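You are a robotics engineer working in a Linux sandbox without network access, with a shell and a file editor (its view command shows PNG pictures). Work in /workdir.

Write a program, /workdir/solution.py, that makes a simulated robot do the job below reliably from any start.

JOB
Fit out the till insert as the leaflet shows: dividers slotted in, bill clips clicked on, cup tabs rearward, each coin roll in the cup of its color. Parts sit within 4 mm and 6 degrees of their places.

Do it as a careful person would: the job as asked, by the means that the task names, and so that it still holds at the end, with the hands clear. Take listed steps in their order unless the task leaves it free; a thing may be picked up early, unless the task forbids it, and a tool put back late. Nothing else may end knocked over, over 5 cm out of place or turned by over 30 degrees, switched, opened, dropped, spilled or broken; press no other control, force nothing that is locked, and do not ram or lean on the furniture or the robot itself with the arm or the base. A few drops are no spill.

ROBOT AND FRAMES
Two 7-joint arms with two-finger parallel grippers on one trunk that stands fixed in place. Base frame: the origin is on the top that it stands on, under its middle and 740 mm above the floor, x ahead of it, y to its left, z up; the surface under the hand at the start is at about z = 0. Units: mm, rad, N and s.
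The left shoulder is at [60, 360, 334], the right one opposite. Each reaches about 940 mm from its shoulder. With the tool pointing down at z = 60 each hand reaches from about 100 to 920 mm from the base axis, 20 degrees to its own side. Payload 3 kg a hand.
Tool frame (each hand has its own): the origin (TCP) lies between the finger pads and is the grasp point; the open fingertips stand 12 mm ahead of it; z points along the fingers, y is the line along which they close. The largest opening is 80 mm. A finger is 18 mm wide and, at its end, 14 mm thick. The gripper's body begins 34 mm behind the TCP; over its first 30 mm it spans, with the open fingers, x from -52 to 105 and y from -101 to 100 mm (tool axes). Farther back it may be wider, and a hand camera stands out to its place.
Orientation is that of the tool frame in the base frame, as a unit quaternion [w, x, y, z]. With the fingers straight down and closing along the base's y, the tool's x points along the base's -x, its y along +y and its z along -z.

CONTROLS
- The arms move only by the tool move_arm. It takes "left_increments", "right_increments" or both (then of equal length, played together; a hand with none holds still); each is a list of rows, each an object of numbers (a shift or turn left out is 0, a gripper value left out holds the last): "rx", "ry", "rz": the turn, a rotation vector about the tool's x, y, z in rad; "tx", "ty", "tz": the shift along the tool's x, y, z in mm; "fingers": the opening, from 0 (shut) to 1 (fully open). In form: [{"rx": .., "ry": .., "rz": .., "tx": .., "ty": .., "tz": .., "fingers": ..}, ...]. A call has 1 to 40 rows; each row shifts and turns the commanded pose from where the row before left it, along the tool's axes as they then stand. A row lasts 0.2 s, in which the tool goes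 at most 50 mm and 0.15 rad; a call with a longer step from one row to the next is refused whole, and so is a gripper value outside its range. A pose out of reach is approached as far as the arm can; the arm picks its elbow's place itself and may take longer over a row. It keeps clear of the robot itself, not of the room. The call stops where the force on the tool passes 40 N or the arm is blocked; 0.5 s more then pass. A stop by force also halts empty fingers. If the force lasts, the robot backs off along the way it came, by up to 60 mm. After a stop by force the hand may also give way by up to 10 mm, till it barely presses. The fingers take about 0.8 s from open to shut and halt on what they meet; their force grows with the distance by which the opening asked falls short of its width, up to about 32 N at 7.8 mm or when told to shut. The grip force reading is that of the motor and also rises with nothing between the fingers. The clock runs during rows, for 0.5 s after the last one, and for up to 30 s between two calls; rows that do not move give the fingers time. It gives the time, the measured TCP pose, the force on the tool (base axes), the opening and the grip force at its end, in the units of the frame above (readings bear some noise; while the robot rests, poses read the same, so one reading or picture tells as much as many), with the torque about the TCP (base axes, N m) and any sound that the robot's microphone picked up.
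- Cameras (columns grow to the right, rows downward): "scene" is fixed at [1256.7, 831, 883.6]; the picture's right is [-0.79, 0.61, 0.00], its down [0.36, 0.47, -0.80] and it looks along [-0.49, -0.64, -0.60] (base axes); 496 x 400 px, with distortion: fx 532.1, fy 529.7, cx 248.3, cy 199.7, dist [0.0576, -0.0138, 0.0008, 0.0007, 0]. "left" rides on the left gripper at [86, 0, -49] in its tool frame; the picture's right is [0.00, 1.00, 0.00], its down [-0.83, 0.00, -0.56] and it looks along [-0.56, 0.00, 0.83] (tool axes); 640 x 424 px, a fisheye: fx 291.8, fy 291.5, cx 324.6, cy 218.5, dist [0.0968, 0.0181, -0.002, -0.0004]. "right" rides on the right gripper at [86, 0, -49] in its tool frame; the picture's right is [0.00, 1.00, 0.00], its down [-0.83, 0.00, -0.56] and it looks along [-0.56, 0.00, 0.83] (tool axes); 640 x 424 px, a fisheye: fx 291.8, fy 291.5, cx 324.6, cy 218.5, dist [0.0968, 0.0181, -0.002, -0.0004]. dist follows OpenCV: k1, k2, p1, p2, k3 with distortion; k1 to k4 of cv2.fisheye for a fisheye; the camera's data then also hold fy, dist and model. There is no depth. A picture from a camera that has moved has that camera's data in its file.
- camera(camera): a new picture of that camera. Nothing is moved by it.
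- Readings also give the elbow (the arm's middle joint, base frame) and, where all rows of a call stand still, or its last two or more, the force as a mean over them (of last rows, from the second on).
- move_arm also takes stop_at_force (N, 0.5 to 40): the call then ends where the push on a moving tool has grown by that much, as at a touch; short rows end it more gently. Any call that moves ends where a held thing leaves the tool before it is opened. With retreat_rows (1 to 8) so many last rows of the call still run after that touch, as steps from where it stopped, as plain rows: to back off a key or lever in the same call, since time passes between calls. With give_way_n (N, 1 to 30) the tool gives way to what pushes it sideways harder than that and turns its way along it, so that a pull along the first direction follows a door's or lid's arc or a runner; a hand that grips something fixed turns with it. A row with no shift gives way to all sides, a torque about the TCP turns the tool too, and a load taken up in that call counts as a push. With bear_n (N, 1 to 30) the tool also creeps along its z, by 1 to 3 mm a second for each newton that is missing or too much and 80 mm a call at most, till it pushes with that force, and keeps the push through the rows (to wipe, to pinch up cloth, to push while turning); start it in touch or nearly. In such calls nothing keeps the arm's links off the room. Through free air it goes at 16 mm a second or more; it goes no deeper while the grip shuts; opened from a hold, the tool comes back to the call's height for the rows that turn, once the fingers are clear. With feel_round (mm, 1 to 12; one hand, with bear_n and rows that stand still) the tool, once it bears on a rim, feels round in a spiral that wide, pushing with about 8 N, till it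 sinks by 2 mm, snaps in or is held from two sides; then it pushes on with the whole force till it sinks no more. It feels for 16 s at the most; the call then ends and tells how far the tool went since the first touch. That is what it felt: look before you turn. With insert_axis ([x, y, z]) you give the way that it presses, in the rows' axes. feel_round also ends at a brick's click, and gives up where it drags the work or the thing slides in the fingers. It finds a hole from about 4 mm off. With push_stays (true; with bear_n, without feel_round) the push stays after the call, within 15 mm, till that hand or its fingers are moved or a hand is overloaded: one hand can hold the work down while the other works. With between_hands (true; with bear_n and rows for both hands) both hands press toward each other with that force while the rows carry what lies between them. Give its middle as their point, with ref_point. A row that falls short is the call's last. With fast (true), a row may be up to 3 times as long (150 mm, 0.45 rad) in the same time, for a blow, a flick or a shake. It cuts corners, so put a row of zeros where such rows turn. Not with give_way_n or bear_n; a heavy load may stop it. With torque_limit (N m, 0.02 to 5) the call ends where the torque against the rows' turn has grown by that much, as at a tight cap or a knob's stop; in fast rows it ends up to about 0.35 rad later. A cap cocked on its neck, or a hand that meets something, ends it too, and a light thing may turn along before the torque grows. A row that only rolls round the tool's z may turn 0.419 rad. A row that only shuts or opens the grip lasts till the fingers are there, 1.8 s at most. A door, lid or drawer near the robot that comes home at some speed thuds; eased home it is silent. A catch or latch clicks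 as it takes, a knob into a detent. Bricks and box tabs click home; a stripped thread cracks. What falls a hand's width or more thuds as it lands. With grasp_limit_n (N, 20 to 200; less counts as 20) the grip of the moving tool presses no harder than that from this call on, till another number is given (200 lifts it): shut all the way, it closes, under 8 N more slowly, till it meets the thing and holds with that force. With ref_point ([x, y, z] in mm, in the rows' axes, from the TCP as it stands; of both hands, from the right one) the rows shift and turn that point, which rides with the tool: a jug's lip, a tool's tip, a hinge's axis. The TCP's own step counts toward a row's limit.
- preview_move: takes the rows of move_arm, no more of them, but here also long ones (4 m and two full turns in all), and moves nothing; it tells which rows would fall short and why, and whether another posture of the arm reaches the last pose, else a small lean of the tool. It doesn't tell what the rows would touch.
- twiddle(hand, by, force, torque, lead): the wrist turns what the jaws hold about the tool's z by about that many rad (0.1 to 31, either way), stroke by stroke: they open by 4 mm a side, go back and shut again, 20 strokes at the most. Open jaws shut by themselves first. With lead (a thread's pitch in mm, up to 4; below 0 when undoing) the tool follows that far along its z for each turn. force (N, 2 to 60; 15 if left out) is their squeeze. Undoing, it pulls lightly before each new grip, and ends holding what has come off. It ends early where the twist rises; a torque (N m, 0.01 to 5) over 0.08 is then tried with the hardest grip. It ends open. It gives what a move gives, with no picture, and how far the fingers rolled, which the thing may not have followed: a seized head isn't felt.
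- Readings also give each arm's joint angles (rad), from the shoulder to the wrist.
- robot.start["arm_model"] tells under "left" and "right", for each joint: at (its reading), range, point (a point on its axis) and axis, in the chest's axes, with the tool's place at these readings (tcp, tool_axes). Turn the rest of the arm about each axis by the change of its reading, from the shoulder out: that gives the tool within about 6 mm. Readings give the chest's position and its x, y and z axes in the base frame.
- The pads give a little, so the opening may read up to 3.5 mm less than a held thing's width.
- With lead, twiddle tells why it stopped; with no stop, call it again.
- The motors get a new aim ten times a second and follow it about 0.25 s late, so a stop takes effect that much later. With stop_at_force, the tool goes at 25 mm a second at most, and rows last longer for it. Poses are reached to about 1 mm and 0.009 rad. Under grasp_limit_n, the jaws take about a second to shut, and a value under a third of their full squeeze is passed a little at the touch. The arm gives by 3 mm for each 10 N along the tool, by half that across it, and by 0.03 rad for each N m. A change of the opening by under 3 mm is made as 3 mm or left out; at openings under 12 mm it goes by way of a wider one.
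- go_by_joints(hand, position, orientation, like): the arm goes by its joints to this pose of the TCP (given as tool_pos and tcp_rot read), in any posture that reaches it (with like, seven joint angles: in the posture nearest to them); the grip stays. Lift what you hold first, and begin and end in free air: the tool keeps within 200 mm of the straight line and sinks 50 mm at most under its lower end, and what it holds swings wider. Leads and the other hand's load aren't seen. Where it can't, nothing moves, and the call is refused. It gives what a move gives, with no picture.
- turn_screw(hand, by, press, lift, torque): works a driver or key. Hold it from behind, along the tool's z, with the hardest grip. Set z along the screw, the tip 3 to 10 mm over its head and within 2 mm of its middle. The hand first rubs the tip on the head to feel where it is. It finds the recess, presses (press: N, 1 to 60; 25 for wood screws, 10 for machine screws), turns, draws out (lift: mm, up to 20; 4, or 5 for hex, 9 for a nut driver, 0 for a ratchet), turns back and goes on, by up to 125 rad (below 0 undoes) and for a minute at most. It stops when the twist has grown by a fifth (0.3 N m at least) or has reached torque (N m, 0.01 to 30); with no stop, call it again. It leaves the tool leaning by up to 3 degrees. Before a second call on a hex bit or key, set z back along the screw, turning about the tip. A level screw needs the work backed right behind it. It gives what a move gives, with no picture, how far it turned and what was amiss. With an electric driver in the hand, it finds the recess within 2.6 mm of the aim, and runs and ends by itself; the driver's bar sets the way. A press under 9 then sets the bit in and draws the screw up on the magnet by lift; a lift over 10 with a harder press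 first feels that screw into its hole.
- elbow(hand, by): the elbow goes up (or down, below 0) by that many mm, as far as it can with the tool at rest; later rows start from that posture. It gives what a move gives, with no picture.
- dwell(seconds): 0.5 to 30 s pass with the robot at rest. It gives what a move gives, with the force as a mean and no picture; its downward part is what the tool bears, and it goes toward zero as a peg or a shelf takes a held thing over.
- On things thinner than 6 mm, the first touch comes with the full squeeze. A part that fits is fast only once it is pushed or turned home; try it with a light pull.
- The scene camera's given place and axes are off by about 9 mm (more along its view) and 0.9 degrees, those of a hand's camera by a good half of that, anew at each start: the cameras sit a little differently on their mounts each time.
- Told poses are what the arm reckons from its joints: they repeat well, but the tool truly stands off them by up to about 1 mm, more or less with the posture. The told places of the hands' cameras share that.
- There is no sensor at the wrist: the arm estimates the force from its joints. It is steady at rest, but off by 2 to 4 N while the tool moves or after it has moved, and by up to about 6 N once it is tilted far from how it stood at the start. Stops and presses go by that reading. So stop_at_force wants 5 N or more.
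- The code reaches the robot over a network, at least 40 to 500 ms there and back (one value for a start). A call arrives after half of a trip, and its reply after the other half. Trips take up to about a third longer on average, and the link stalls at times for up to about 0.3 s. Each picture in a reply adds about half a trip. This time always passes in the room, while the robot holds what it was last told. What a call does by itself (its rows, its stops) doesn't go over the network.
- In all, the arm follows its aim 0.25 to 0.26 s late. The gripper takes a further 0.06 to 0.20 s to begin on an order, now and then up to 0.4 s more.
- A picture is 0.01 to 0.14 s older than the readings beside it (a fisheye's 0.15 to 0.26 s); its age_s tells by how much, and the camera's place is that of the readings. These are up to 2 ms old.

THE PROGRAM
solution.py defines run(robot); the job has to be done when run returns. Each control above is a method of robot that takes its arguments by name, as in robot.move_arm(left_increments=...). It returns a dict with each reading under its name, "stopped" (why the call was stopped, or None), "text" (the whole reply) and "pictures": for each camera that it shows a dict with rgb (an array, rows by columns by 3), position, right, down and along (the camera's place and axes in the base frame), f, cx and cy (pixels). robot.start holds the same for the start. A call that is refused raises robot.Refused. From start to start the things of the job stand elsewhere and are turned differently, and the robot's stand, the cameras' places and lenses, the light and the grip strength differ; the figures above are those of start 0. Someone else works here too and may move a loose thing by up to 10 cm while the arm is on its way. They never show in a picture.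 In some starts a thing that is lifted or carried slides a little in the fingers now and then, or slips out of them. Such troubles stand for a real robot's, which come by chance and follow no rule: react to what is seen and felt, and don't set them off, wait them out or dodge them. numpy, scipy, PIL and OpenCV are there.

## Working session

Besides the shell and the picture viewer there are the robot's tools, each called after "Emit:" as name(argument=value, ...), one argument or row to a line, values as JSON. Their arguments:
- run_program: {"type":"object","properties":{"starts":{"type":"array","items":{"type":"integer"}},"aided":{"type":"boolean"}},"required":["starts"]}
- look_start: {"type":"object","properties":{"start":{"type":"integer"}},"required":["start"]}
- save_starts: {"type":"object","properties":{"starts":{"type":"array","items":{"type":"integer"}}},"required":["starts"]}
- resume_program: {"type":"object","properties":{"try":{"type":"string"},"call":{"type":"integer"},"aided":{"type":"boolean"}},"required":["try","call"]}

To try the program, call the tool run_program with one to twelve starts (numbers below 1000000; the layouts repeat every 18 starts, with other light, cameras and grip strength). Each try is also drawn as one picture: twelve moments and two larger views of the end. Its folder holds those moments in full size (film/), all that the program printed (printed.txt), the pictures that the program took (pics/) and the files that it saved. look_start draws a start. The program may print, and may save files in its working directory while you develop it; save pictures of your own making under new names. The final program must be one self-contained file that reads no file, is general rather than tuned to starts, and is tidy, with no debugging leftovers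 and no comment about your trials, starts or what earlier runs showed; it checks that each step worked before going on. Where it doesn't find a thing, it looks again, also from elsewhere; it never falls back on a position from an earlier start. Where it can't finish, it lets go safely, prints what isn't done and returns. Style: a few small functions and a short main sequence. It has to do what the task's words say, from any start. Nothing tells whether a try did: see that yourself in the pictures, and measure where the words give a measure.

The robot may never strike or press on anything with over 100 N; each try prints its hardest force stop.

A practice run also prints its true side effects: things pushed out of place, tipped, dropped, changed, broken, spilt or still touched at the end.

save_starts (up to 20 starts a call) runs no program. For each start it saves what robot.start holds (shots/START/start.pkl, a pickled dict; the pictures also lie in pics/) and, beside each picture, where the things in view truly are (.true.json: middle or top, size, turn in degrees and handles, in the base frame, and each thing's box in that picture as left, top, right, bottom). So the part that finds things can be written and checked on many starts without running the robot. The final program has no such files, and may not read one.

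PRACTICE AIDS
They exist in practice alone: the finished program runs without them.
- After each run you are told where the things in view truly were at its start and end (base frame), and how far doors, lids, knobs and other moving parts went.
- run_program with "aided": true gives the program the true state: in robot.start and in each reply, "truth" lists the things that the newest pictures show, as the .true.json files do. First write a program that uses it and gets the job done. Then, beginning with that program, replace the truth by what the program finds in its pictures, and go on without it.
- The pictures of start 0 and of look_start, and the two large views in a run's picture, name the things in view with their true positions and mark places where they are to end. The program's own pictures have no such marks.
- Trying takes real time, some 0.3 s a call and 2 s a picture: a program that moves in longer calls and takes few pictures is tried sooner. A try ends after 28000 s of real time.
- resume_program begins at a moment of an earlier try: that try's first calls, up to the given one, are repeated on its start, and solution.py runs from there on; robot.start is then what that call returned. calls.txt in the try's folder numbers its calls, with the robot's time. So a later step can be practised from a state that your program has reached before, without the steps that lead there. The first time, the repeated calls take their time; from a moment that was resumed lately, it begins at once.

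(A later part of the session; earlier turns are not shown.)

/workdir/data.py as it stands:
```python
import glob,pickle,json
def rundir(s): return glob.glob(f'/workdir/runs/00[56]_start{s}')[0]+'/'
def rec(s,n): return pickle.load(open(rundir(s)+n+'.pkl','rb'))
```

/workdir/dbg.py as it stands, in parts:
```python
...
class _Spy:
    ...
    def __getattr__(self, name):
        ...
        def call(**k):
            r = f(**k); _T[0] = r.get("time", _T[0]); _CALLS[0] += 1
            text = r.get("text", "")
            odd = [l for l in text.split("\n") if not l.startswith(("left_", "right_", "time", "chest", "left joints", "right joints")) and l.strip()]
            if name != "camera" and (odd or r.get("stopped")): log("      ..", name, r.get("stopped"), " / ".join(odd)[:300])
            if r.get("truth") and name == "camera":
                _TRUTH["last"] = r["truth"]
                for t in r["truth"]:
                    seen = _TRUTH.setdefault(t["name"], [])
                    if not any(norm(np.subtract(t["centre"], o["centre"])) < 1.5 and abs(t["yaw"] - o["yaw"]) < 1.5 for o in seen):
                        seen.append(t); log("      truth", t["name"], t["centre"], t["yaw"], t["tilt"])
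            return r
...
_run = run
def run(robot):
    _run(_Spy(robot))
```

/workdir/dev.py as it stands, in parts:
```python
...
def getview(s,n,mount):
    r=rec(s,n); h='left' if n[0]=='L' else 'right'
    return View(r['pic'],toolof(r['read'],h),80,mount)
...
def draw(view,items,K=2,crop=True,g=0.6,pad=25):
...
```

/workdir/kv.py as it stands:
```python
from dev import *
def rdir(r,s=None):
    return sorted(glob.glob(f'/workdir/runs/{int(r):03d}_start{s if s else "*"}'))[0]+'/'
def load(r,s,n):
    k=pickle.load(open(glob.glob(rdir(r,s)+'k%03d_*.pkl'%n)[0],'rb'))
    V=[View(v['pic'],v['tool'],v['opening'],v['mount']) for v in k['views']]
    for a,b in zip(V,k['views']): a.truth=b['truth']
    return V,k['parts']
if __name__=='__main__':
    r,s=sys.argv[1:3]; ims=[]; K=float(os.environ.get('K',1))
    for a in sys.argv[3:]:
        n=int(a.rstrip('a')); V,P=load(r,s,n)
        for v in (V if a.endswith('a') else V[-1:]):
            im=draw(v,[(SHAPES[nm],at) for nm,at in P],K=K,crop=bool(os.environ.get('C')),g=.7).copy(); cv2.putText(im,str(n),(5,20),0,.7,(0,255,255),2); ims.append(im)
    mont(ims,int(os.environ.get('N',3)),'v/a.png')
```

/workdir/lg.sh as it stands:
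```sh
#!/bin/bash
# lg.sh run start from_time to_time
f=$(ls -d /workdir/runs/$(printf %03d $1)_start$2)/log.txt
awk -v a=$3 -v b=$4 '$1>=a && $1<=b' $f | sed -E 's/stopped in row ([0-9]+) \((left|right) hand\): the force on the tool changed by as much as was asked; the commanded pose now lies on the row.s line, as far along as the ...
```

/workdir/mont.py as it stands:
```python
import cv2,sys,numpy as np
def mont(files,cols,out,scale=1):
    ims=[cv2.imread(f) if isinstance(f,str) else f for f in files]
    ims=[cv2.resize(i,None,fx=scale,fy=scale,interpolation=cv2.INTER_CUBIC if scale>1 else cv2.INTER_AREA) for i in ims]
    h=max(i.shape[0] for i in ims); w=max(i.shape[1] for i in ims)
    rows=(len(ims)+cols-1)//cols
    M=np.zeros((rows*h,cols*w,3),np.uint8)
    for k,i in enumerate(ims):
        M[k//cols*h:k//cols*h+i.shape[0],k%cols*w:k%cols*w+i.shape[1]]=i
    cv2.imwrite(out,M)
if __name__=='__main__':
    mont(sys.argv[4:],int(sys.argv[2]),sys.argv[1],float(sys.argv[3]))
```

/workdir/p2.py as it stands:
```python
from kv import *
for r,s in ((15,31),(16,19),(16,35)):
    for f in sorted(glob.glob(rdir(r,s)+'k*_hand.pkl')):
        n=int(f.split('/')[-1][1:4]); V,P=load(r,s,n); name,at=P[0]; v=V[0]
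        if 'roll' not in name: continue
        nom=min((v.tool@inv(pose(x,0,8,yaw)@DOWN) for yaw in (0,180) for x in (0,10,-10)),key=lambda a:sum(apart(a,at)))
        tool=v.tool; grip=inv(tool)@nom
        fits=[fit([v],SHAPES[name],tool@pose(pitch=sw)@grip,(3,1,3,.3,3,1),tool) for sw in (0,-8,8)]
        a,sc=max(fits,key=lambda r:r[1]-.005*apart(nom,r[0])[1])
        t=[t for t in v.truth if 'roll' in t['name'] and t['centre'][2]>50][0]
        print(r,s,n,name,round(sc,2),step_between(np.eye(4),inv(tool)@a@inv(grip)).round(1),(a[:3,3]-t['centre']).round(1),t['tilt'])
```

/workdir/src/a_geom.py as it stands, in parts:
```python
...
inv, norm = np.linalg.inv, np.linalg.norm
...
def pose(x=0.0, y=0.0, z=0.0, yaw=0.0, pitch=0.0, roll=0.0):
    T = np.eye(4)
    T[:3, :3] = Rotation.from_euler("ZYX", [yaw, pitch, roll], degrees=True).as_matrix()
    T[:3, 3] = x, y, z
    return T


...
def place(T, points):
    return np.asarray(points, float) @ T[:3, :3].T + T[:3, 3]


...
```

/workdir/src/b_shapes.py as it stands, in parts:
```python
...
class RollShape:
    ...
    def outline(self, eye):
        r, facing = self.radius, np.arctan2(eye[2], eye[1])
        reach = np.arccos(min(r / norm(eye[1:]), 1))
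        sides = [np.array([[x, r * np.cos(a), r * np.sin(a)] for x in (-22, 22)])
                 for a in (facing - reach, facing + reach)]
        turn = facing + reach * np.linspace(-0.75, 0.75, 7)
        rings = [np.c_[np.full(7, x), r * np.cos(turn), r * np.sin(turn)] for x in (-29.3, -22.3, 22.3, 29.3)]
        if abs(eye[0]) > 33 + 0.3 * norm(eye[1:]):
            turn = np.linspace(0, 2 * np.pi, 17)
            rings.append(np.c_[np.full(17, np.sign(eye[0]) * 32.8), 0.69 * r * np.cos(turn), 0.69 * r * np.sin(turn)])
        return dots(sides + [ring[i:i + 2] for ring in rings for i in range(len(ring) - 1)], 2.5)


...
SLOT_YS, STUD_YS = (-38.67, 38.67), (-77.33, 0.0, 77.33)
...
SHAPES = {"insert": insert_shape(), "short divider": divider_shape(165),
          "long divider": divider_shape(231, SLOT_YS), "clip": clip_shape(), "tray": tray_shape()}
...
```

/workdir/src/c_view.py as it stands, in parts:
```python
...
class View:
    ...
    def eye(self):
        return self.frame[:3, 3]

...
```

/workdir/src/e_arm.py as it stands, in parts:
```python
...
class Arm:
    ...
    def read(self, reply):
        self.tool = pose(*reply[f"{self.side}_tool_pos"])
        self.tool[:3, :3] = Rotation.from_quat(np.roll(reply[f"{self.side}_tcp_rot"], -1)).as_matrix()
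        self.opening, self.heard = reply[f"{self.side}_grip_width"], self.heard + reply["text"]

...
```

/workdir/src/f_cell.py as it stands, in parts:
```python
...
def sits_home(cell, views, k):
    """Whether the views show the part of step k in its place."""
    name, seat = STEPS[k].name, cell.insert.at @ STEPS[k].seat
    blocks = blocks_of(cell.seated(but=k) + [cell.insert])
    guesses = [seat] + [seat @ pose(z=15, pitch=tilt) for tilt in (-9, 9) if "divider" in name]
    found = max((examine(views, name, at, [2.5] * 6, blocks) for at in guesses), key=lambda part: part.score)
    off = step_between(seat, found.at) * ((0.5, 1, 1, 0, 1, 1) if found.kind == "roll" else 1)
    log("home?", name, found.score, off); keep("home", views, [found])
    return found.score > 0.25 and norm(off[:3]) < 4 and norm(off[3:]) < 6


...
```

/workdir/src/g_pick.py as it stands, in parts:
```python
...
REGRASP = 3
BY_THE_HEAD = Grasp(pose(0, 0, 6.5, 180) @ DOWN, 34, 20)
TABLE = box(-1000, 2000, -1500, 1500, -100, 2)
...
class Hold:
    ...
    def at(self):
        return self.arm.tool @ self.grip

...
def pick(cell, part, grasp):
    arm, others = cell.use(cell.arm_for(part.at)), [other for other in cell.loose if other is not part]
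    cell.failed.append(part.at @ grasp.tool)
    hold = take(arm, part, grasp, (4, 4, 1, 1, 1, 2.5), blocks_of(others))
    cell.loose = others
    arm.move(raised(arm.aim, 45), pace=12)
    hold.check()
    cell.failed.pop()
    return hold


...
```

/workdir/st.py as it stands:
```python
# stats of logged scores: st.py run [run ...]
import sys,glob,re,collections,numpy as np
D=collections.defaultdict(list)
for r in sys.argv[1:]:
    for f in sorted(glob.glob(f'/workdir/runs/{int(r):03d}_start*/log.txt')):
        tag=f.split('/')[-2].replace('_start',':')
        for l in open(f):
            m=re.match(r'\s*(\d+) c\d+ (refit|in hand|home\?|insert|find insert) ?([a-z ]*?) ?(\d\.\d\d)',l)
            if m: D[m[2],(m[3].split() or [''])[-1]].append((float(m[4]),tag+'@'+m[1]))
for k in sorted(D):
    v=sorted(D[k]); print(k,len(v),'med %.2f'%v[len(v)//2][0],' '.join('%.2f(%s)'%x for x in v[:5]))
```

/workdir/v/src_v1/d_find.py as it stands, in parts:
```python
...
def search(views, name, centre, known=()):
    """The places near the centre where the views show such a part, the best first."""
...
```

```bash
cd /workdir; n=$(grep -n TROUBLE runs/021_start28/log.txt | head -1 | cut -d: -f1); sed -n "$((n-14)),$((n+12))p" runs/021_start28/log.txt | grep -v kept | cut -c1-220; grep -m1 -B8 -A4 "passed its limit" runs/021_start28/log.txt | grep -v kept| cut -c1-200; ls runs/021_start28 | grep -v pkl; python3 st.py 21; grep -h -B1 -A0 "home? .* roll" runs/021_*/log.txt | grep home | cut -c1-80 | sort -k4,4 | awk '{print $4,$6,$7,$8,$9}' | paste - - - -
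```

```text
 377 c208 felt [1.2 1.8 1.6 0.0 0.4 0.3]
 388 c215       truth short divider [486.0, -66.0, 22.0] 1.00 0
 388 c215       truth bill clip [441.0, -104.0, 29.0] 92.00 0
 393 c218 insert 0.71 [-0.0 -0.0 0.0 -0.1 0.1 -0.1]
 393 c218 home? clip 0.46 [0.6 0.2 1.8 -0.8 0.6 1.2]
 393 c218 grasp 4 clip 0.96 <583.0 238.0 39.6 | 0.7 -2.7 -0.0> <0.0 0.0 6.5 | -0.0 0.0 180.0> (34 20 0)
 400 c222 refit clip 0.73 [-3.2 -0.9 0.1 -0.0 0.3 -0.3]
 405 c227 refit clip 0.65 [0.1 -0.0 0.1 0.0 -0.0 -0.1]
 412 c232       .. move_arm stopped in row 1 (left hand): the force on the tool passed its limit at 40 N (the readings are from after the stop); the commanded pose is now the measured one stops so far: 1, the hardest at 
 412 c232 closed clip 22.80 [-0.3 -0.5 -0.5 0.1 -0.3 0.1]
 412 c232 TROUBLE the clip is not in the hand
 413 c233       .. move_arm None stops so far: 1, the hardest at 40 N
 414 c234       .. move_arm None stops so far: 1, the hardest at 40 N
 416 c235       .. move_arm None stops so far: 1, the hardest at 40 N
 419 c236       .. go_by_joints None stops so far: 1, the hardest at 40 N
 422 c237       .. go_by_joints None stops so far: 1, the hardest at 40 N
 423 c238       .. dwell None stops so far: 1, the hardest at 40 N
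 423 c239 find insert 0.70 <526.0 -26.7 0.5 | 0.7 0.1 -0.1>
 430 c240       .. go_by_joints None stops so far: 1, the hardest at 40 N
 431 c241       .. dwell None stops so far: 1, the hardest at 40 N
 434 c243       .. go_by_joints None stops so far: 1, the hardest at 40 N
 435 c244       .. dwell None stops so far: 1, the hardest at 40 N
 438 c246       .. go_by_joints None stops so far: 1, the hardest at 40 N
 393 c218 home? clip 0.46 [0.6 0.2 1.8 -0.8 0.6 1.2]
 393 c218 grasp 4 clip 0.96 <583.0 238.0 39.6 | 0.7 -2.7 -0.0> <0.0 0.0 6.5 | -0.0 0.0 180.0> (34 20 0)
 400 c222 refit clip 0.73 [-3.2 -0.9 0.1 -0.0 0.3 -0.3]
 405 c227 refit clip 0.65 [0.1 -0.0 0.1 0.0 -0.0 -0.1]
 412 c232       .. move_arm stopped in row 1 (left hand): the force on the tool passed its limit at 40 N (the readings are from after the stop); the commanded pose is now the measured one stops so far
 412 c232 closed clip 22.80 [-0.3 -0.5 -0.5 0.1 -0.3 0.1]
 412 c232 TROUBLE the clip is not in the hand
 413 c233       .. move_arm None stops so far: 1, the hardest at 40 N
 414 c234       .. move_arm None stops so far: 1, the hardest at 40 N
calls.txt
film
film.png
log.txt
pics
printed.txt
solution.py
('find insert', '') 5 med 0.67 0.52(021:24@6) 0.62(021:28@6) 0.67(021:32@7) 0.69(021:27@7) 0.70(021:28@423)
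('home?', 'clip') 24 med 0.72 0.46(021:28@393) 0.62(021:27@407) 0.68(021:27@1035) 0.69(021:27@1035) 0.69(021:27@597)
('home?', 'cup') 32 med 0.76 0.67(021:24@930) 0.67(021:24@930) 0.70(021:27@1035) 0.70(021:28@1062) 0.70(021:32@1150)
('home?', 'divider') 24 med 0.70 0.58(021:27@1035) 0.62(021:28@271) 0.63(021:28@203) 0.64(021:24@184) 0.64(021:32@1150)
('home?', 'roll') 33 med 0.61 0.42(021:27@1035) 0.45(021:28@951) 0.46(021:24@930) 0.49(021:24@830) 0.49(021:24@921)
('in hand', 'clip') 19 med 0.73 0.65(021:28@368) 0.67(021:28@626) 0.70(021:27@381) 0.71(021:27@445) 0.71(021:27@573)
('in hand', 'cup') 16 med 0.81 0.62(021:27@730) 0.65(021:32@879) 0.66(021:27@678) 0.66(021:27@782) 0.69(021:27@626)
('in hand', 'divider') 36 med 0.63 0.40(021:24@273) 0.49(021:27@183) 0.49(021:27@247) 0.51(021:32@329) 0.52(021:24@215)
('in hand', 'roll') 16 med 0.62 0.50(021:24@905) 0.50(021:27@1005) 0.54(021:32@1059) 0.56(021:28@1033) 0.56(021:28@984)
('insert', '') 129 med 0.67 0.48(021:27@841) 0.49(021:24@767) 0.51(021:32@879) 0.52(021:28@882) 0.52(021:32@939)
('refit', 'clip') 40 med 0.72 0.58(021:27@519) 0.61(021:24@477) 0.63(021:24@312) 0.63(021:24@398) 0.63(021:27@513)
('refit', 'cup') 32 med 0.79 0.70(021:28@809) 0.72(021:27@654) 0.72(021:27@763) 0.74(021:24@698) 0.75(021:24@609)
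('refit', 'divider') 24 med 0.72 0.58(021:24@256) 0.62(021:28@152) 0.62(021:32@232) 0.62(021:32@238) 0.65(021:24@192)
('refit', 'roll') 32 med 0.63 0.52(021:32@1038) 0.52(021:32@1091) 0.53(021:32@971) 0.54(021:32@1032) 0.55(021:27@979)
111    	112    	112    	113    
113    	113    	114    	114    
114    	115    	115    	115    
116    	116    	117    	118    
blue 0.62 [0.8 -3.4 1.0	blue 0.60 [1.3 -0.1 -0.4	blue 0.71 [0.5 -0.8 1.9	blue 0.65 [0.6 -3.2 2.0
blue 0.65 [0.9 -2.0 2.5	blue 0.62 [1.3 1.1 0.4	blue 0.70 [0.4 -0.8 2.6	blue 0.63 [1.0 -2.0 2.4
green 0.49 [0.4 0.1 -1.0	green 0.57 [0.1 -0.6 0.8	green 0.53 [0.6 -1.0 -1.9	green 0.45 [0.6 -1.5 1.1
green 0.62 [-0.2 0.5 -1.1	green 0.60 [0.5 -2.2 -2.3	green 0.64 [0.8 -1.4 -0.8	green 0.67 [-0.2 -0.3 0.5
grey 0.49 [-0.3 0.6 0.9	grey 0.50 [-0.4 0.9 1.1	grey 0.53 [1.3 -0.7 1.3	grey 0.55 [1.3 -0.5 1.3
grey 0.60 [1.0 -1.6 0.5	grey 0.58 [1.0 -1.7 0.8	grey 0.69 [0.9 0.5 1.0	grey 0.66 [0.8 0.2 1.2
orange 0.57 [-0.3 0.9 0.3	orange 0.46 [-0.3 0.1 0.2	orange 0.66 [-0.3 0.7 -0.1	orange 0.61 [0.5 0.0 -1.3
orange 0.42 [-0.1 0.3 4.5	orange 0.61 [-0.1 0.5 -0.5	orange 0.61 [0.3 -1.6 -0.0	orange 0.60 [-0.2 0.3 0.1
orange 0.66 [0.0 -1.6 -1.3			
```

```bash
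cd /workdir; W=140 ./lg.sh 21 28 335 412 | grep -v "short div\|survey -\|roll\|stops so far" ; grep -h "grasp . clip" -A4 runs/021_*/log.txt runs/016_*/log.txt | grep "grasp" | grep "6.5 |" | cut -c1-80; grep "passed its limit" runs/021_start28/log.txt | cut -c1-900
```

```text
 335 c183 truth divider tray [554.0, 252.0, 17.0] 91.00 0
 335 c183 insert 0.72 [-0.1 -0.7 0.0 -0.1 0.2 -0.0] #28
 335 c183 grasp 3 clip 4.26 <579.6 295.9 44.8 | 0.1 0.9 2.2> <0.0 0.0 6.5 | -0.0 0.0 180.0> (34 20 0)
 342 c187 refit clip 0.69 [2.2 -0.9 -0.1 0.0 -0.2 -0.2] #30
 348 c192 refit clip 0.69 [0.4 -0.0 -0.0 0.0 -0.1 0.0] #31
 354 c197 closed clip 19.40 [-0.0 0.6 -0.8 -0.2 -0.3 -0.1]
 368 c203 truth bill clip [441.0, -108.0, 53.0] 91.00 2
 368 c203 in hand clip 0.65 [0.4 0.6 0.7 -0.0 -0.4 0.3] w 19.40 #32
 368 c203 insert 0.69 [-0.6 0.7 0.0 0.1 0.0 -0.1] #33
 372 c207 .. move_arm TOUCH r3 TOUCH r3
 372 c207 touch [-0.6 -0.1 8.5 0.0 0.1 0.3]
 377 c208 .. move_arm stopped in row 3 (left hand): it sank and bears again, or is held from two sides; the commanded pose is now the measur
 377 c208 felt [1.2 1.8 1.6 0.0 0.4 0.3]
 388 c215 truth bill clip [441.0, -104.0, 29.0] 92.00 0
 393 c218 insert 0.71 [-0.0 -0.0 0.0 -0.1 0.1 -0.1] #34
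 393 c218 home? clip 0.46 [0.6 0.2 1.8 -0.8 0.6 1.2] #35
 393 c218 grasp 4 clip 0.96 <583.0 238.0 39.6 | 0.7 -2.7 -0.0> <0.0 0.0 6.5 | -0.0 0.0 180.0> (34 20 0)
 400 c222 refit clip 0.73 [-3.2 -0.9 0.1 -0.0 0.3 -0.3] #36
 405 c227 refit clip 0.65 [0.1 -0.0 0.1 0.0 -0.0 -0.1] #37
 412 c232 .. move_arm stopped in row 1 (left hand): the force on the tool passed its limit at 40 N (the readings are from after the stop); t
 412 c232 closed clip 22.80 [-0.3 -0.5 -0.5 0.1 -0.3 0.1]
 412 c232 TROUBLE the clip is not in the hand
 346 c183 grasp 3 clip 2.81 <565.2 397.6 41.3 | -9.6 -0.2 0.7> <0.0 0.0 6.5 | -0
 335 c183 grasp 3 clip 4.26 <579.6 295.9 44.8 | 0.1 0.9 2.2> <0.0 0.0 6.5 | -0.0
 393 c218 grasp 4 clip 0.96 <583.0 238.0 39.6 | 0.7 -2.7 -0.0> <0.0 0.0 6.5 | -0
 592 c316 grasp 5 clip 0.27 <582.0 235.4 42.2 | 1.0 -0.1 -0.3> <0.0 0.0 6.5 | -0
 364 c183 grasp 3 clip 4.15 <587.1 340.4 44.1 | -3.6 0.6 -0.0> <0.0 0.0 6.5 | -0
 426 c218 grasp 4 clip 2.28 <596.4 456.2 42.6 | -5.2 -1.8 2.6> <0.0 0.0 6.5 | -0
 344 c182 grasp 3 clip 4.18 <587.0 340.3 44.7 | -3.2 0.7 -1.3> <0.0 0.0 6.5 | -0
 399 c215 grasp 4 clip 2.39 <596.6 456.1 42.4 | -5.2 -2.0 1.6> <0.0 0.0 6.5 | -0
 333 c183 grasp 3 clip 3.19 <589.8 388.6 42.9 | -1.7 0.0 1.0> <0.0 0.0 6.5 | -0.
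 412 c232       .. move_arm stopped in row 1 (left hand): the force on the tool passed its limit at 40 N (the readings are from after the stop); the commanded pose is now the measured one stops so far: 1, the hardest at 40 N / stopped in row 1 (left hand): the force on the tool passed its limit at 40 N (the readings are from after the stop); the commanded pose is now the measured one
```

```bash
cd /workdir; python3 - <<'E'
def sub(f,a,b):
    s=open(f).read(); assert s.count(a)==1,(f,a,s.count(a)); open(f,'w').write(s.replace(a,b))
g='src/g_pick.py'; h='src/h_seat.py'; f='src/f_cell.py'; e='src/e_arm.py'; b='src/b_shapes.py'
sub(b,'r, facing = self.radius, np','r, facing = self.radius + 0.4, np')
sub(b,'0.69 * r * np.cos(turn), 0.69 * r * np.sin(turn)','0.665 * r * np.cos(turn), 0.665 * r * np.sin(turn)')
sub(g,'pose(0, 0, 6.5, 180)','pose(0, 0, 8, 180)')
sub(g,'(4, 4, 1, 1, 1, 2.5)','(4, 4, 3, 2, 2, 2.5)')
sub(f,'((0.5, 1, 1, 0, 1, 1) if','((0.5, 0.5, 0.5, 0, 0.5, 0.5) if')
s=open('dbg.py').read()
s=s.replace('''    _run(_Spy(robot))
''','''    spy = _Spy(robot); _run(spy)
    if "last" not in _TRUTH: return
    T = spy.camera(camera="scene")["truth"]; T += [t for t in _TRUTH["before"] if t["name"] not in [u["name"] for u in T]]
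    ins = [t for t in T if t["name"] == "till insert"][0]; I = pose(*ins["centre"][:2], 0, ins["yaw"] - 90)
    C = {"nickel": -87, "dime": -29, "quarter": 29, "dollar": 87}; worst = {}
    for t in T:
        w = t["name"].split(); p = place(inv(I), t["centre"]); dy = (t["yaw"] - ins["yaw"] + 180) % 360 - 180
        if w[-1] in ("tray", "insert"): continue
        S = {"long": [(41.7, 0, 22)], "short": [(-41, y, 22) for y in SLOT_YS], "bill": [(-86, y, 29) for y in STUD_YS]}.get(w[0]) or [(95, C[w[0]], 31 if w[1] == "cup" else 20)]
        if w[0] == "short": dy -= 90
        if w[0] == "short" or w[1] == "roll": dy = (dy + 90) % 180 - 90
        d = min(norm((p - s) * (1, 1, 0.3 if w[1] == "roll" else 1)) for s in S); k = w[-1]
        worst[k] = np.maximum(worst.get(k, (0, 0, 0))[:2], (d, max(abs(dy), 0 if k == "roll" else t["tilt"]))).tolist() + [worst.get(k, (0, 0, 0))[2] + 1]
    print("VERDICT", " ".join("%s x%d %.1fmm %.0fdeg;" % (k, v[2], v[0], v[1]) for k, v in worst.items()))
''').replace('''                _TRUTH["last"] = r["truth"]''','''                _TRUTH["before"] = _TRUTH.get("last", []); _TRUTH["last"] = r["truth"]''')
open('dbg.py','w').write(s)
E
./build.sh dbg.py; python3 p2.py | cut -d' ' -f4- | awk '{print}' | head -20
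```

```text
1222 solution.py
blue roll 0.66 [-0.5  0.2  0.4 -0.   0.7 -0. ] [-1.4 -0.1  0.1] 1
green roll 0.64 [ 0.4  0.5  0.5 -0.  -0.5  0.1] [ 1.3 -0.   0.4] 1
orange roll 0.64 [-0.6  0.2  1.6 -0.   3.6 -0. ] [ 1.7 -0.1 -1.5] 1
grey roll 0.64 [-1.5 -0.2  3.8  0.  -0.1  0. ] [-1.8 -0.7  1.4] 1
blue roll 0.71 [ 0.2 -0.3  0.9  0.  -0.4 -0.1] [-0.5  0.3  0.6] 1
green roll 0.62 [ 0.5  1.5 -0.8 -0.   1.2  0.8] [-0.3  1.7  0.4] 2
green roll 0.65 [ 0.6  1.1  0.5 -0.   1.   0.5] [-0.7  1.1  0.3] 1
green roll 0.63 [ 1.4  1.4  0.2 -0.   1.3  0.5] [-0.8  1.7  1.5] 8
green roll 0.6 [ 0.7  1.3  0.2 -0.   0.4  0.4] [0.1 1.2 0.5] 2
green roll 0.63 [ 0.6  1.2 -0.  -0.   0.2  0.6] [-0.9  1.1  0.9] 4
green roll 0.63 [ 0.5  1.  -0.7 -0.   0.5  0.4] [-0.8  1.4  1.1] 4
grey roll 0.64 [ 0.9 -0.1  1.5  0.  -0.1 -0.1] [-0.7 -0.1  0.3] 1
orange roll 0.59 [-0.2  1.  -0.6 -0.   0.1  0.7] [-0.   1.5  0.4] 1
blue roll 0.62 [-0.5 -0.1  2.   0.   2.3  0.2] [-0.5  0.5 -0.9] 1
green roll 0.69 [ 0.1  1.2  0.9 -0.  -0.5  0.3] [ 1.2  0.7 -0.5] 2
orange roll 0.62 [-0.   1.4  0.9 -0.   0.3  0.5] [0.4 0.7 0.2] 1
orange roll 0.56 [ 0.6  1.3  0.8 -0.   0.8  0.6] [-0.1  0.7  1.4] 6
grey roll 0.56 [ 0.7 -0.1  0.5  0.   0.1 -0. ] [-0.5  0.5  0.3] 0
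```

Emit:
run_program(
  starts=[18,20,21,22,23,25],
  aided=true,
)

```text
start 18: the program ran to its end; ended at 998 s after 575 calls; force stops 0; side effects: none; picture: runs/022_start18/film.png
truly, at the start (base frame, mm): till insert middle [524.0, -50.0, 22.0], turned 90.0 degrees; long divider middle [416.0, 249.0, 22.0], turned 85.0 degrees; short divider middle [563.0, 123.0, 22.0], turned 175.0 degrees; short divider middle [567.0, 163.0, 22.0], turned 175.0 degrees; nickel cup middle [600.0, -327.0, 31.0], turned 89.0 degrees; nickel roll middle [471.0, -244.0, 15.0], turned 93.0 degrees; dime cup middle [605.0, -415.0, 31.0], turned 92.0 degrees; dime roll middle [502.0, 342.0, 13.0], turned 85.0 degrees; quarter cup middle [475.0, -421.0, 31.0], turned 95.0 degrees; quarter roll middle [497.0, 282.0, 16.0], turned 85.0 degrees; dollar cup middle [471.0, -333.0, 31.0], turned 98.0 degrees; dollar roll middle [601.0, -238.0, 18.0], turned 93.0 degrees; bill clip middle [607.0, 217.0, 27.0], turned 85.0 degrees; bill clip middle [612.0, 275.0, 27.0], turned 85.0 degrees; bill clip middle [600.0, 381.0, 12.0], turned -70.0 degrees; coin cup tray middle [536.0, -333.0, 6.0], turned 93.0 degrees
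truly, at the end (base frame, mm): till insert middle [522.0, -50.0, 22.0], turned 89.0 degrees; long divider middle [564.0, -51.0, 22.0], turned 89.0 degrees; short divider middle [480.0, -89.0, 22.0], turned -1.0 degrees; short divider middle [482.0, -11.0, 22.0], turned 179.0 degrees; nickel cup middle [616.0, -139.0, 31.0], turned 89.0 degrees; nickel roll middle [616.0, -140.0, 19.0], turned 89.0 degrees; dime cup middle [616.0, -81.0, 31.0], turned 89.0 degrees; dime roll middle [617.0, -82.0, 18.0], turned 89.0 degrees; quarter cup middle [616.0, -23.0, 31.0], turned 89.0 degrees; quarter roll middle [617.0, -23.0, 21.0], turned 89.0 degrees; dollar cup middle [618.0, 36.0, 31.0], turned 89.0 degrees; dollar roll middle [618.0, 36.0, 22.0], turned 89.0 degrees; bill clip middle [435.0, -126.0, 29.0], turned 90.0 degrees; bill clip middle [436.0, -49.0, 29.0], turned 90.0 degrees; bill clip middle [437.0, 28.0, 29.0], turned 89.0 degrees; coin cup tray middle [536.0, -333.0, 6.0], turned 93.0 degrees
Done.
VERDICT divider x3 1.1mm 0deg; cup x4 1.5mm 0deg; roll x4 1.6mm 0deg; clip x3 0.9mm 1deg;

start 20: the program ran to its end; ended at 1172 s after 626 calls; force stops 1, the hardest at 40 N; side effects: none; picture: runs/022_start20/film.png
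truly, at the start (base frame, mm): till insert middle [543.0, 69.0, 22.0], turned 90.0 degrees; long divider middle [447.0, 350.0, 22.0], turned 90.0 degrees; short divider middle [605.0, 239.0, 22.0], turned -180.0 degrees; short divider middle [605.0, 279.0, 22.0], turned -180.0 degrees; nickel cup middle [578.0, -213.0, 31.0], turned 104.0 degrees; nickel roll middle [470.0, -148.0, 15.0], turned 90.0 degrees; dime cup middle [582.0, -311.0, 31.0], turned 66.0 degrees; dime roll middle [524.0, 451.0, 13.0], turned 90.0 degrees; quarter cup middle [465.0, -325.0, 31.0], turned 92.0 degrees; quarter roll middle [521.0, 342.0, 16.0], turned 130.0 degrees; dollar cup middle [465.0, -237.0, 31.0], turned 95.0 degrees; dollar roll middle [600.0, -148.0, 18.0], turned 90.0 degrees; bill clip middle [640.0, 337.0, 27.0], turned 90.0 degrees; bill clip middle [640.0, 395.0, 27.0], turned 90.0 degrees; bill clip middle [639.0, 453.0, 27.0], turned 90.0 degrees; divider tray middle [564.0, 351.0, 17.0], turned 90.0 degrees
truly, at the end (base frame, mm): till insert middle [555.0, 85.0, 22.0], turned 88.0 degrees; long divider middle [597.0, 83.0, 22.0], turned 88.0 degrees; short divider middle [516.0, 125.0, 22.0], turned 178.0 degrees; short divider middle [513.0, 47.0, 22.0], turned 178.0 degrees; nickel cup middle [647.0, -4.0, 31.0], turned 88.0 degrees; nickel roll middle [648.0, -6.0, 19.0], turned 88.0 degrees; dime cup middle [650.0, 53.0, 31.0], turned 88.0 degrees; dime roll middle [649.0, 52.0, 18.0], turned 89.0 degrees; quarter cup middle [651.0, 111.0, 31.0], turned 88.0 degrees; quarter roll middle [651.0, 111.0, 20.0], turned 89.0 degrees; dollar cup middle [653.0, 169.0, 31.0], turned 88.0 degrees; dollar roll middle [655.0, 169.0, 22.0], turned 88.0 degrees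; bill clip middle [469.0, 88.0, 29.0], turned 88.0 degrees; bill clip middle [471.0, 166.0, 29.0], turned 88.0 degrees; bill clip middle [466.0, 10.0, 29.0], turned 88.0 degrees; divider tray middle [564.0, 352.0, 17.0], turned 90.0 degrees
Trying again: the left hand did not get where it should.
Done.
VERDICT divider x3 0.8mm 0deg; cup x4 1.3mm 0deg; roll x4 2.1mm 1deg; clip x3 1.0mm 0deg;

start 21: the program ran to its end; ended at 1247 s after 732 calls; force stops 1, the hardest at 40 N; side effects: none; picture: runs/022_start21/film.png
truly, at the start (base frame, mm): till insert middle [512.0, -56.0, 22.0], turned 86.0 degrees; long divider middle [364.0, 241.0, 22.0], turned 92.0 degrees; short divider middle [525.0, 135.0, 22.0], turned -178.0 degrees; short divider middle [524.0, 175.0, 22.0], turned -178.0 degrees; nickel cup middle [545.0, -337.0, 31.0], turned 86.0 degrees; nickel roll middle [420.0, -248.0, 15.0], turned 90.0 degrees; dime cup middle [530.0, -430.0, 31.0], turned 85.0 degrees; dime roll middle [438.0, 344.0, 13.0], turned 92.0 degrees; quarter cup middle [415.0, -425.0, 31.0], turned 92.0 degrees; quarter roll middle [419.0, 220.0, 16.0], turned 175.0 degrees; dollar cup middle [415.0, -337.0, 31.0], turned 95.0 degrees; dollar roll middle [550.0, -248.0, 18.0], turned 90.0 degrees; bill clip middle [557.0, 233.0, 27.0], turned 92.0 degrees; bill clip middle [578.0, 295.0, 14.0], turned 24.0 degrees; bill clip middle [625.0, 352.0, 19.0], turned -178.0 degrees; divider tray middle [481.0, 245.0, 17.0], turned 92.0 degrees
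truly, at the end (base frame, mm): till insert middle [511.0, -56.0, 22.0], turned 86.0 degrees; long divider middle [553.0, -59.0, 22.0], turned 86.0 degrees; short divider middle [473.0, -15.0, 22.0], turned 176.0 degrees; short divider middle [468.0, -92.0, 22.0], turned 176.0 degrees; nickel cup middle [600.0, -148.0, 31.0], turned 87.0 degrees; nickel roll middle [600.0, -149.0, 19.0], turned 87.0 degrees; dime cup middle [604.0, -91.0, 31.0], turned 87.0 degrees; dime roll middle [604.0, -91.0, 17.0], turned -93.0 degrees; quarter cup middle [608.0, -34.0, 31.0], turned 86.0 degrees; quarter roll middle [607.0, -35.0, 20.0], turned -94.0 degrees; dollar cup middle [611.0, 24.0, 31.0], turned 86.0 degrees; dollar roll middle [612.0, 24.0, 22.0], turned 85.0 degrees; bill clip middle [430.0, 27.0, 29.0], turned 87.0 degrees; bill clip middle [425.0, -50.0, 29.0], turned 87.0 degrees; bill clip middle [420.0, -127.0, 29.0], turned 87.0 degrees; coin cup tray middle [480.0, -340.0, 6.0], turned 90.0 degrees
Trying again: the green roll is not in the hand.
Trying again: the orange roll is not in the hand.
Done.
VERDICT divider x3 0.7mm 0deg; cup x4 1.4mm 1deg; roll x4 1.5mm 1deg; clip x3 0.6mm 1deg;

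start 22: the program ran to its end; ended at 99 s after 62 calls; force stops 0; side effects: none; picture: runs/022_start22/film.png
truly, at the start (base frame, mm): till insert middle [504.0, 50.0, 22.0], turned 91.0 degrees; long divider middle [413.0, 340.0, 22.0], turned 90.0 degrees; short divider middle [570.0, 228.0, 22.0], turned 180.0 degrees; short divider middle [570.0, 268.0, 22.0], turned 180.0 degrees; nickel cup middle [609.0, -239.0, 31.0], turned 82.0 degrees; nickel roll middle [489.0, -143.0, 15.0], turned 86.0 degrees; dime cup middle [603.0, -327.0, 31.0], turned 85.0 degrees; dime roll middle [490.0, 440.0, 13.0], turned 90.0 degrees; quarter cup middle [473.0, -319.0, 31.0], turned 88.0 degrees; quarter roll middle [482.0, 353.0, 16.0], turned -169.0 degrees; dollar cup middle [479.0, -231.0, 31.0], turned 91.0 degrees; dollar roll middle [619.0, -151.0, 18.0], turned 86.0 degrees; bill clip middle [606.0, 325.0, 27.0], turned 90.0 degrees; bill clip middle [606.0, 383.0, 27.0], turned 90.0 degrees; bill clip middle [639.0, 544.0, 10.0], turned 17.0 degrees; divider tray middle [530.0, 340.0, 17.0], turned 90.0 degrees
truly, at the end (base frame, mm): till insert middle [504.0, 50.0, 22.0], turned 91.0 degrees; long divider middle [413.0, 340.0, 22.0], turned 90.0 degrees; short divider middle [570.0, 228.0, 22.0], turned 180.0 degrees; short divider middle [570.0, 268.0, 22.0], turned 180.0 degrees; nickel cup middle [609.0, -239.0, 31.0], turned 82.0 degrees; nickel roll middle [489.0, -143.0, 15.0], turned 86.0 degrees; dime cup middle [603.0, -327.0, 31.0], turned 85.0 degrees; dime roll middle [490.0, 440.0, 13.0], turned 90.0 degrees; quarter cup middle [473.0, -319.0, 31.0], turned 88.0 degrees; quarter roll middle [482.0, 353.0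, 16.0], turned -169.0 degrees; dollar cup middle [479.0, -231.0, 31.0], turned 91.0 degrees; dollar roll middle [619.0, -151.0, 18.0], turned 86.0 degrees; bill clip middle [606.0, 325.0, 27.0], turned 90.0 degrees; bill clip middle [606.0, 383.0, 27.0], turned 90.0 degrees; bill clip middle [639.0, 544.0, 10.0], turned 17.0 degrees; divider tray middle [530.0, 340.0, 17.0], turned 90.0 degrees
Giving up: the pictures of the insert do not agree.
Not done: long divider, short divider, short divider, clip, clip, clip, blue cup, green cup, orange cup, grey cup, blue roll, green roll, orange roll, grey roll.
VERDICT divider x3 318.3mm 1deg; cup x4 418.9mm 9deg; roll x4 431.5mm 80deg; clip x3 474.0mm 90deg;

start 23: the program ran to its end; ended at 934 s after 599 calls; force stops 0; side effects: none; picture: runs/022_start23/film.png
truly, at the start (base frame, mm): till insert middle [507.0, 47.0, 22.0], turned 92.0 degrees; long divider middle [430.0, 338.0, 22.0], turned 91.0 degrees; short divider middle [589.0, 228.0, 22.0], turned -179.0 degrees; short divider middle [589.0, 268.0, 22.0], turned -179.0 degrees; nickel cup middle [595.0, -237.0, 31.0], turned 86.0 degrees; nickel roll middle [470.0, -148.0, 15.0], turned 90.0 degrees; dime cup middle [595.0, -325.0, 31.0], turned 89.0 degrees; dime roll middle [509.0, 323.0, 13.0], turned -113.0 degrees; quarter cup middle [465.0, -325.0, 31.0], turned 92.0 degrees; quarter roll middle [507.0, 379.0, 16.0], turned 91.0 degrees; dollar cup middle [465.0, -237.0, 31.0], turned 95.0 degrees; dollar roll middle [600.0, -148.0, 18.0], turned 90.0 degrees; bill clip middle [623.0, 325.0, 27.0], turned 91.0 degrees; bill clip middle [623.0, 383.0, 27.0], turned 91.0 degrees; bill clip middle [562.0, 476.0, 19.0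], turned -14.0 degrees; divider tray middle [548.0, 339.0, 17.0], turned 91.0 degrees
truly, at the end (base frame, mm): till insert middle [507.0, 50.0, 22.0], turned 92.0 degrees; long divider middle [549.0, 51.0, 22.0], turned 92.0 degrees; short divider middle [468.0, 10.0, 22.0], turned -178.0 degrees; short divider middle [466.0, 87.0, 22.0], turned -178.0 degrees; nickel cup middle [605.0, -34.0, 31.0], turned 92.0 degrees; nickel roll middle [605.0, -32.0, 19.0], turned 92.0 degrees; dime cup middle [603.0, 24.0, 31.0], turned 92.0 degrees; dime roll middle [602.0, 23.0, 18.0], turned -89.0 degrees; quarter cup middle [601.0, 82.0, 31.0], turned 92.0 degrees; quarter roll middle [601.0, 83.0, 20.0], turned 93.0 degrees; dollar cup middle [599.0, 140.0, 31.0], turned 92.0 degrees; dollar roll middle [597.0, 139.0, 22.0], turned 92.0 degrees; bill clip middle [421.0, 47.0, 29.0], turned 92.0 degrees; bill clip middle [423.0, -30.0, 29.0], turned 92.0 degrees; bill clip middle [418.0, 124.0, 29.0], turned 91.0 degrees; divider tray middle [548.0, 337.0, 17.0], turned 91.0 degrees
Done.
VERDICT divider x3 1.3mm 0deg; cup x4 0.4mm 0deg; roll x4 2.4mm 1deg; clip x3 0.8mm 1deg;

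start 25: the program ran to its end; ended at 895 s after 620 calls; force stops 0; side effects: none; picture: runs/022_start25/film.png
truly, at the start (base frame, mm): till insert middle [510.0, -44.0, 22.0], turned 90.0 degrees; long divider middle [412.0, 255.0, 22.0], turned 87.0 degrees; short divider middle [564.0, 136.0, 22.0], turned 177.0 degrees; short divider middle [566.0, 176.0, 22.0], turned 177.0 degrees; nickel cup middle [620.0, -327.0, 31.0], turned 93.0 degrees; nickel roll middle [470.0, -248.0, 15.0], turned 90.0 degrees; dime cup middle [595.0, -425.0, 31.0], turned 89.0 degrees; dime roll middle [485.0, 230.0, 13.0], turned -12.0 degrees; quarter cup middle [465.0, -425.0, 31.0], turned 92.0 degrees; quarter roll middle [491.0, 291.0, 16.0], turned 87.0 degrees; dollar cup middle [465.0, -337.0, 31.0], turned 95.0 degrees; dollar roll middle [600.0, -248.0, 18.0], turned 90.0 degrees; bill clip middle [604.0, 231.0, 27.0], turned 87.0 degrees; bill clip middle [650.0, 303.0, 14.0], turned 47.0 degrees; bill clip middle [561.0, 408.0, 16.0], turned -132.0 degrees; divider tray middle [529.0, 250.0, 17.0], turned 87.0 degrees
truly, at the end (base frame, mm): till insert middle [509.0, -43.0, 22.0], turned 90.0 degrees; long divider middle [551.0, -42.0, 22.0], turned 90.0 degrees; short divider middle [469.0, -81.0, 22.0], turned 0.0 degrees; short divider middle [470.0, -4.0, 22.0], turned -180.0 degrees; nickel cup middle [605.0, -130.0, 31.0], turned 90.0 degrees; nickel roll middle [605.0, -131.0, 19.0], turned 90.0 degrees; dime cup middle [604.0, -73.0, 31.0], turned 90.0 degrees; dime roll middle [605.0, -72.0, 18.0], turned 90.0 degrees; quarter cup middle [605.0, -15.0, 31.0], turned 90.0 degrees; quarter roll middle [605.0, -14.0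, 21.0], turned 90.0 degrees; dollar cup middle [605.0, 43.0, 31.0], turned 90.0 degrees; dollar roll middle [607.0, 44.0, 22.0], turned 90.0 degrees; bill clip middle [423.0, -120.0, 29.0], turned 90.0 degrees; bill clip middle [424.0, 35.0, 29.0], turned 90.0 degrees; bill clip middle [423.0, -42.0, 29.0], turned 90.0 degrees; coin cup tray middle [530.0, -340.0, 6.0], turned 90.0 degrees
Done.
VERDICT divider x3 2.0mm 0deg; cup x4 1.4mm 0deg; roll x4 3.1mm 0deg; clip x3 1.2mm 0deg;
```

```bash
cd /workdir; grep -v " truth" runs/022_start22/log.txt | cut -c1-150; echo; for s in 20 21; do for n in $(grep -n TROUBLE runs/022_start$s/log.txt | cut -d: -f1); do sed -n "$((n-14)),$((n+16))p" runs/022_start$s/log.txt | grep -v "None stops so far\|survey" | sed -E 's/ +/ /g' | cut -c1-170; echo; done; done
```

```text
   7 c4 find insert 0.45 <492.0 50.5 -0.8 | 1.4 0.1 0.4>
  29 c19 calibrated left [4.5 3.3 2.4 3.2 4.0] [-3.5 -5.4 -0.5 -1.8 0.4 1.7] <495.5 48.3 -0.0 | -0.1 0.0 0.0>
  34 c22 find insert 0.46 <491.6 50.6 -0.8 | 1.4 0.1 0.3>
  57 c37 calibrated left [4.4 3.4 2.4 3.3 4.0] [-2.3 -5.8 -0.5 -1.9 0.2 1.9] <495.4 48.4 -0.0 | -0.3 0.0 0.0>
  63 c40 find insert 0.46 <491.8 50.7 -0.5 | 1.4 0.1 0.3>
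  84 c55 calibrated left [4.4 3.4 2.5 3.1 4.0] [-1.9 -5.4 -0.6 -1.9 0.1 1.8] <495.2 48.5 -0.0 | -0.3 -0.0 0.0>
  90 c58 find insert 0.44 <491.6 50.7 -0.5 | 1.4 0.1 0.4>

 443 c229 touch [0.1 -0.3 8.1 -0.1 0.3 0.2]
 449 c230 .. move_arm stopped in row 3 (left hand): it sank and bears again, or is held from two sides; the commanded pose is now the measured one the left tool went sinc
 449 c230 felt [-1.0 2.4 1.5 -0.5 0.5 -0.5]
 462 c237 truth till insert [541.0, 70.0, 22.0] 89.00 0
 462 c237 truth long divider [583.0, 70.0, 22.0] 89.00 0
 462 c237 truth short divider [501.0, 110.0, 22.0] 180.00 0
 462 c237 truth short divider [500.0, 32.0, 22.0] 179.00 0
 462 c237 truth bill clip [454.0, -7.0, 29.0] 89.00 0
 467 c240 insert 0.76 [-2.1 2.3 0.2 0.1 -0.0 -0.5]
 467 c240 kept 37 insert
 467 c240 home? clip 0.62 [0.3 0.2 1.5 -1.2 0.3 0.2]
 467 c240 kept 38 home
 467 c240 grasp 4 clip -78.23 <694.3 337.5 12.3 | -179.8 0.5 -179.8> <102.4 -7.0 -33.8 | 0.0 0.0 -90.0> (20 9 3)
 476 c243 .. move_arm stopped in row 3 (left hand): the force on the tool changed by as much as was asked; the commanded pose now lies on the row's line, as far along as 
 476 c243 TROUBLE the left hand did not get where it should
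 487 c249 truth till insert [557.0, 83.0, 22.0] 88.00 0
 487 c249 truth long divider [599.0, 81.0, 22.0] 88.00 0
 487 c249 truth short divider [519.0, 124.0, 22.0] 178.00 0
 487 c249 truth short divider [515.0, 46.0, 22.0] 178.00 0
 487 c249 truth bill clip [468.0, 9.0, 29.0] 88.00 0
 487 c249 find insert 0.66 <556.7 83.2 0.2 | -1.9 -0.1 0.4>

 912 c535 kept 88 refit
 918 c540 refit green roll 0.76 [-0.1 0.0 0.2 -0.0 0.2 0.2]
 918 c540 kept 89 refit
 925 c545 closed green roll 18.30 [-0.5 -0.1 -0.0 0.2 -0.1 0.0]
 926 c546 .. move_arm stopped in row 4 (left hand): the held thing left the tool; the commanded pose is now the measured one stops so far: 1, the hardest at 40 N / stoppe
 926 c546 TROUBLE the green roll is not in the hand
 936 c553 find insert 0.51 <510.1 -55.5 -0.9 | -3.9 0.3 -0.2>

1050 c613 kept 98 refit
1055 c618 refit orange roll 0.51 [0.2 -0.1 0.3 0.2 -0.0 0.1]
1055 c618 kept 99 refit
1062 c623 closed orange roll 24.60 [0.7 -0.8 0.2 -0.1 0.1 0.3]
1063 c624 .. move_arm stopped in row 4 (left hand): the held thing left the tool; the commanded pose is now the measured one stops so far: 1, the hardest at 40 N / stoppe
1063 c624 TROUBLE the orange roll is not in the hand
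1074 c631 truth quarter roll [415.0, 220.0, 17.0] 172.00 35
1074 c631 find insert 0.49 <510.2 -55.4 -0.9 | -3.9 0.4 -0.3>
```

```bash
cd /workdir; grep "survey 290 clip\|grasp . clip" runs/022_start20/log.txt | cut -c1-260; grep -m1 -B9 -A3 "passed its limit" runs/022_start21/log.txt | grep -v kept | cut -c1-170; grep -m1 -B5 -A3 "passed its limit" runs/022_start20/log.txt | grep -v kept | cut -c1-370; ls runs/022_start22/pics | head -8; cat dev.py; cat > z2.py <<'E'
from kv import *
V,P=load(22,20,2)
ims=[draw(v,[(SHAPES[n],a) for n,a in P if n=='clip'],K=2,crop=True,g=.8).copy() for v in V]
v=getview(22,'L0',np.eye(4)); f=search([v],'insert',np.array([520,0]))[0]; print(f.score,f.at[:3,3])
ims.append(draw(v,[(f.shape,f.at)],K=2,crop=True,g=.6).copy())
mont(ims,2,'v/a.png')
E
python3 z2.py
```

```text
 120 c54 survey 290 clip (0.68 <592.2 453.7 43.4 | -1.0 -0.1 2.3>) (0.51 <694.3 337.5 12.3 | -179.8 0.5 -179.8>) (0.40 <590.7 445.4 64.9 | -91.2 36.0 175.0>) (0.35 <698.3 396.0 10.7 | -179.8 -33.9 0.6>)
 360 c183 grasp 3 clip -0.55 <592.2 453.7 43.4 | -1.0 -0.1 2.3> <73.1 0.0 -13.9 | 0.0 20.1 180.0> (26 14 3)
 467 c240 grasp 4 clip -78.23 <694.3 337.5 12.3 | -179.8 0.5 -179.8> <102.4 -7.0 -33.8 | 0.0 0.0 -90.0> (20 9 3)
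 544 c269 survey 290 clip (0.73 <592.3 337.8 42.7 | 0.7 -0.0 -1.2>) (0.71 <592.1 396.2 43.5 | -0.4 0.3 1.3>)
 544 c269 grasp 4 clip 4.20 <592.3 337.8 42.7 | 0.7 -0.0 -1.2> <0.0 0.0 8.0 | -0.0 0.0 180.0> (34 20 0)
 621 c304 grasp 5 clip 4.15 <592.1 396.2 43.5 | -0.4 0.3 1.3> <0.0 0.0 8.0 | -0.0 0.0 180.0> (34 20 0)
 372 c218 closed clip 19.40 [-0.0 -0.1 -0.7 0.2 0.0 -0.3]
 390 c226       truth bill clip [421.0, -128.0, 52.0] 86.00 0
 390 c226 in hand clip 0.77 [-1.2 -0.5 -0.1 0.0 -0.2 -0.1] w 19.40
 390 c226 insert 0.67 [-0.3 0.7 0.3 0.1 0.0 -0.3]
 395 c230       .. move_arm stopped in row 4 (right hand): the force on the tool changed by as much as was asked; the commanded pose now lies on the row's line, as far al
 395 c230 touch [-0.2 0.3 2.2 0.2 -0.1 0.2]
 397 c231       .. move_arm stopped in row 5 (right hand): the force on the tool passed its limit at 40 N (the readings are from after the stop); the commanded pose is no
 397 c231 pressed [0.1 0.3 -2.5 0.0 -0.2 0.4]
 398 c232       .. move_arm None stops so far: 1, the hardest at 40 N
 400 c233       .. move_arm None stops so far: 1, the hardest at 40 N
 595 c289 insert 0.75 [0.0 -0.1 0.4 0.0 -0.0 -0.4]
 601 c293       .. move_arm stopped in row 4 (left hand): the force on the tool changed by as much as was asked; the commanded pose now lies on the row's line, as far along as the tool got stopped in row 4 (left hand): the force on the tool changed by as much as was asked; the commanded pose now lies on the row's line, as far along as the tool got
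 601 c293 touch [0.6 0.3 2.3 -0.1 0.3 0.2]
 602 c294       .. move_arm stopped in row 5 (left hand): the force on the tool passed its limit at 40 N (the readings are from after the stop); the commanded pose is now the measured one heard: snap / stops so far: 1, the hardest at 40 N / stopped in row 5 (left hand): the force on the tool passed its limit at 40 N (the readings are from after the stop); the commande
 602 c294 pressed [1.0 0.0 -1.5 -0.0 0.2 -0.1]
 604 c295       .. move_arm None stops so far: 1, the hardest at 40 N
 606 c296       .. move_arm None stops so far: 1, the hardest at 40 N
000_left.json
000_left.png
000_right.json
000_right.png
000_scene.json
000_scene.png
005_left.json
005_left.png
import glob,pickle,os,sys,time
os.environ['OPENBLAS_NUM_THREADS']='1'
for f in sorted(glob.glob('/workdir/src/[a-z]_*.py')): exec(compile(open(f).read(),f,'exec'))
from data import rec,rundir
from mont import mont
np.set_printoptions(suppress=True,precision=2,linewidth=160)
def toolof(read,h):
    T=pose(*read[h+'_tool_pos']); q=read[h+'_tcp_rot']; T[:3,:3]=Rotation.from_quat([q[1],q[2],q[3],q[0]]).as_matrix(); return T
def getview(s,n,mount):
    r=rec(s,n); h='left' if n[0]=='L' else 'right'
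    return View(r['pic'],toolof(r['read'],h),80,mount)
def truth(s):
    out={}
    for n in ['L0','LT0','LT1','LT2','RT0','RT1','RT2']:
        for t in rec(s,n)['truth']: out[(t['name'],round(t['centre'][0]/6),round(t['centre'][1]/6))]=t
    return list(out.values())
def draw(view,items,K=2,crop=True,g=0.6,pad=25):
    im=(255*(view.rgb/255)**g).astype(np.uint8)[:,:,::-1]; im=cv2.resize(im,None,fx=K,fy=K,interpolation=cv2.INTER_CUBIC); A=[]
    for shape,at in items:
        t=Trace(view,shape,at,2)
        for q in (t.pixels+.5)*K: cv2.circle(im,(int(q[0]),int(q[1])),1,(0,255,255),-1); A.append(q)
    if crop and A:
        A=np.array(A); lo=np.maximum(A.min(0)-pad,0).astype(int); hi=(A.max(0)+pad).astype(int); im=im[lo[1]:hi[1],lo[0]:hi[0]]
    return im
0.4570893932594549 [491.94  50.52  -0.68]
```

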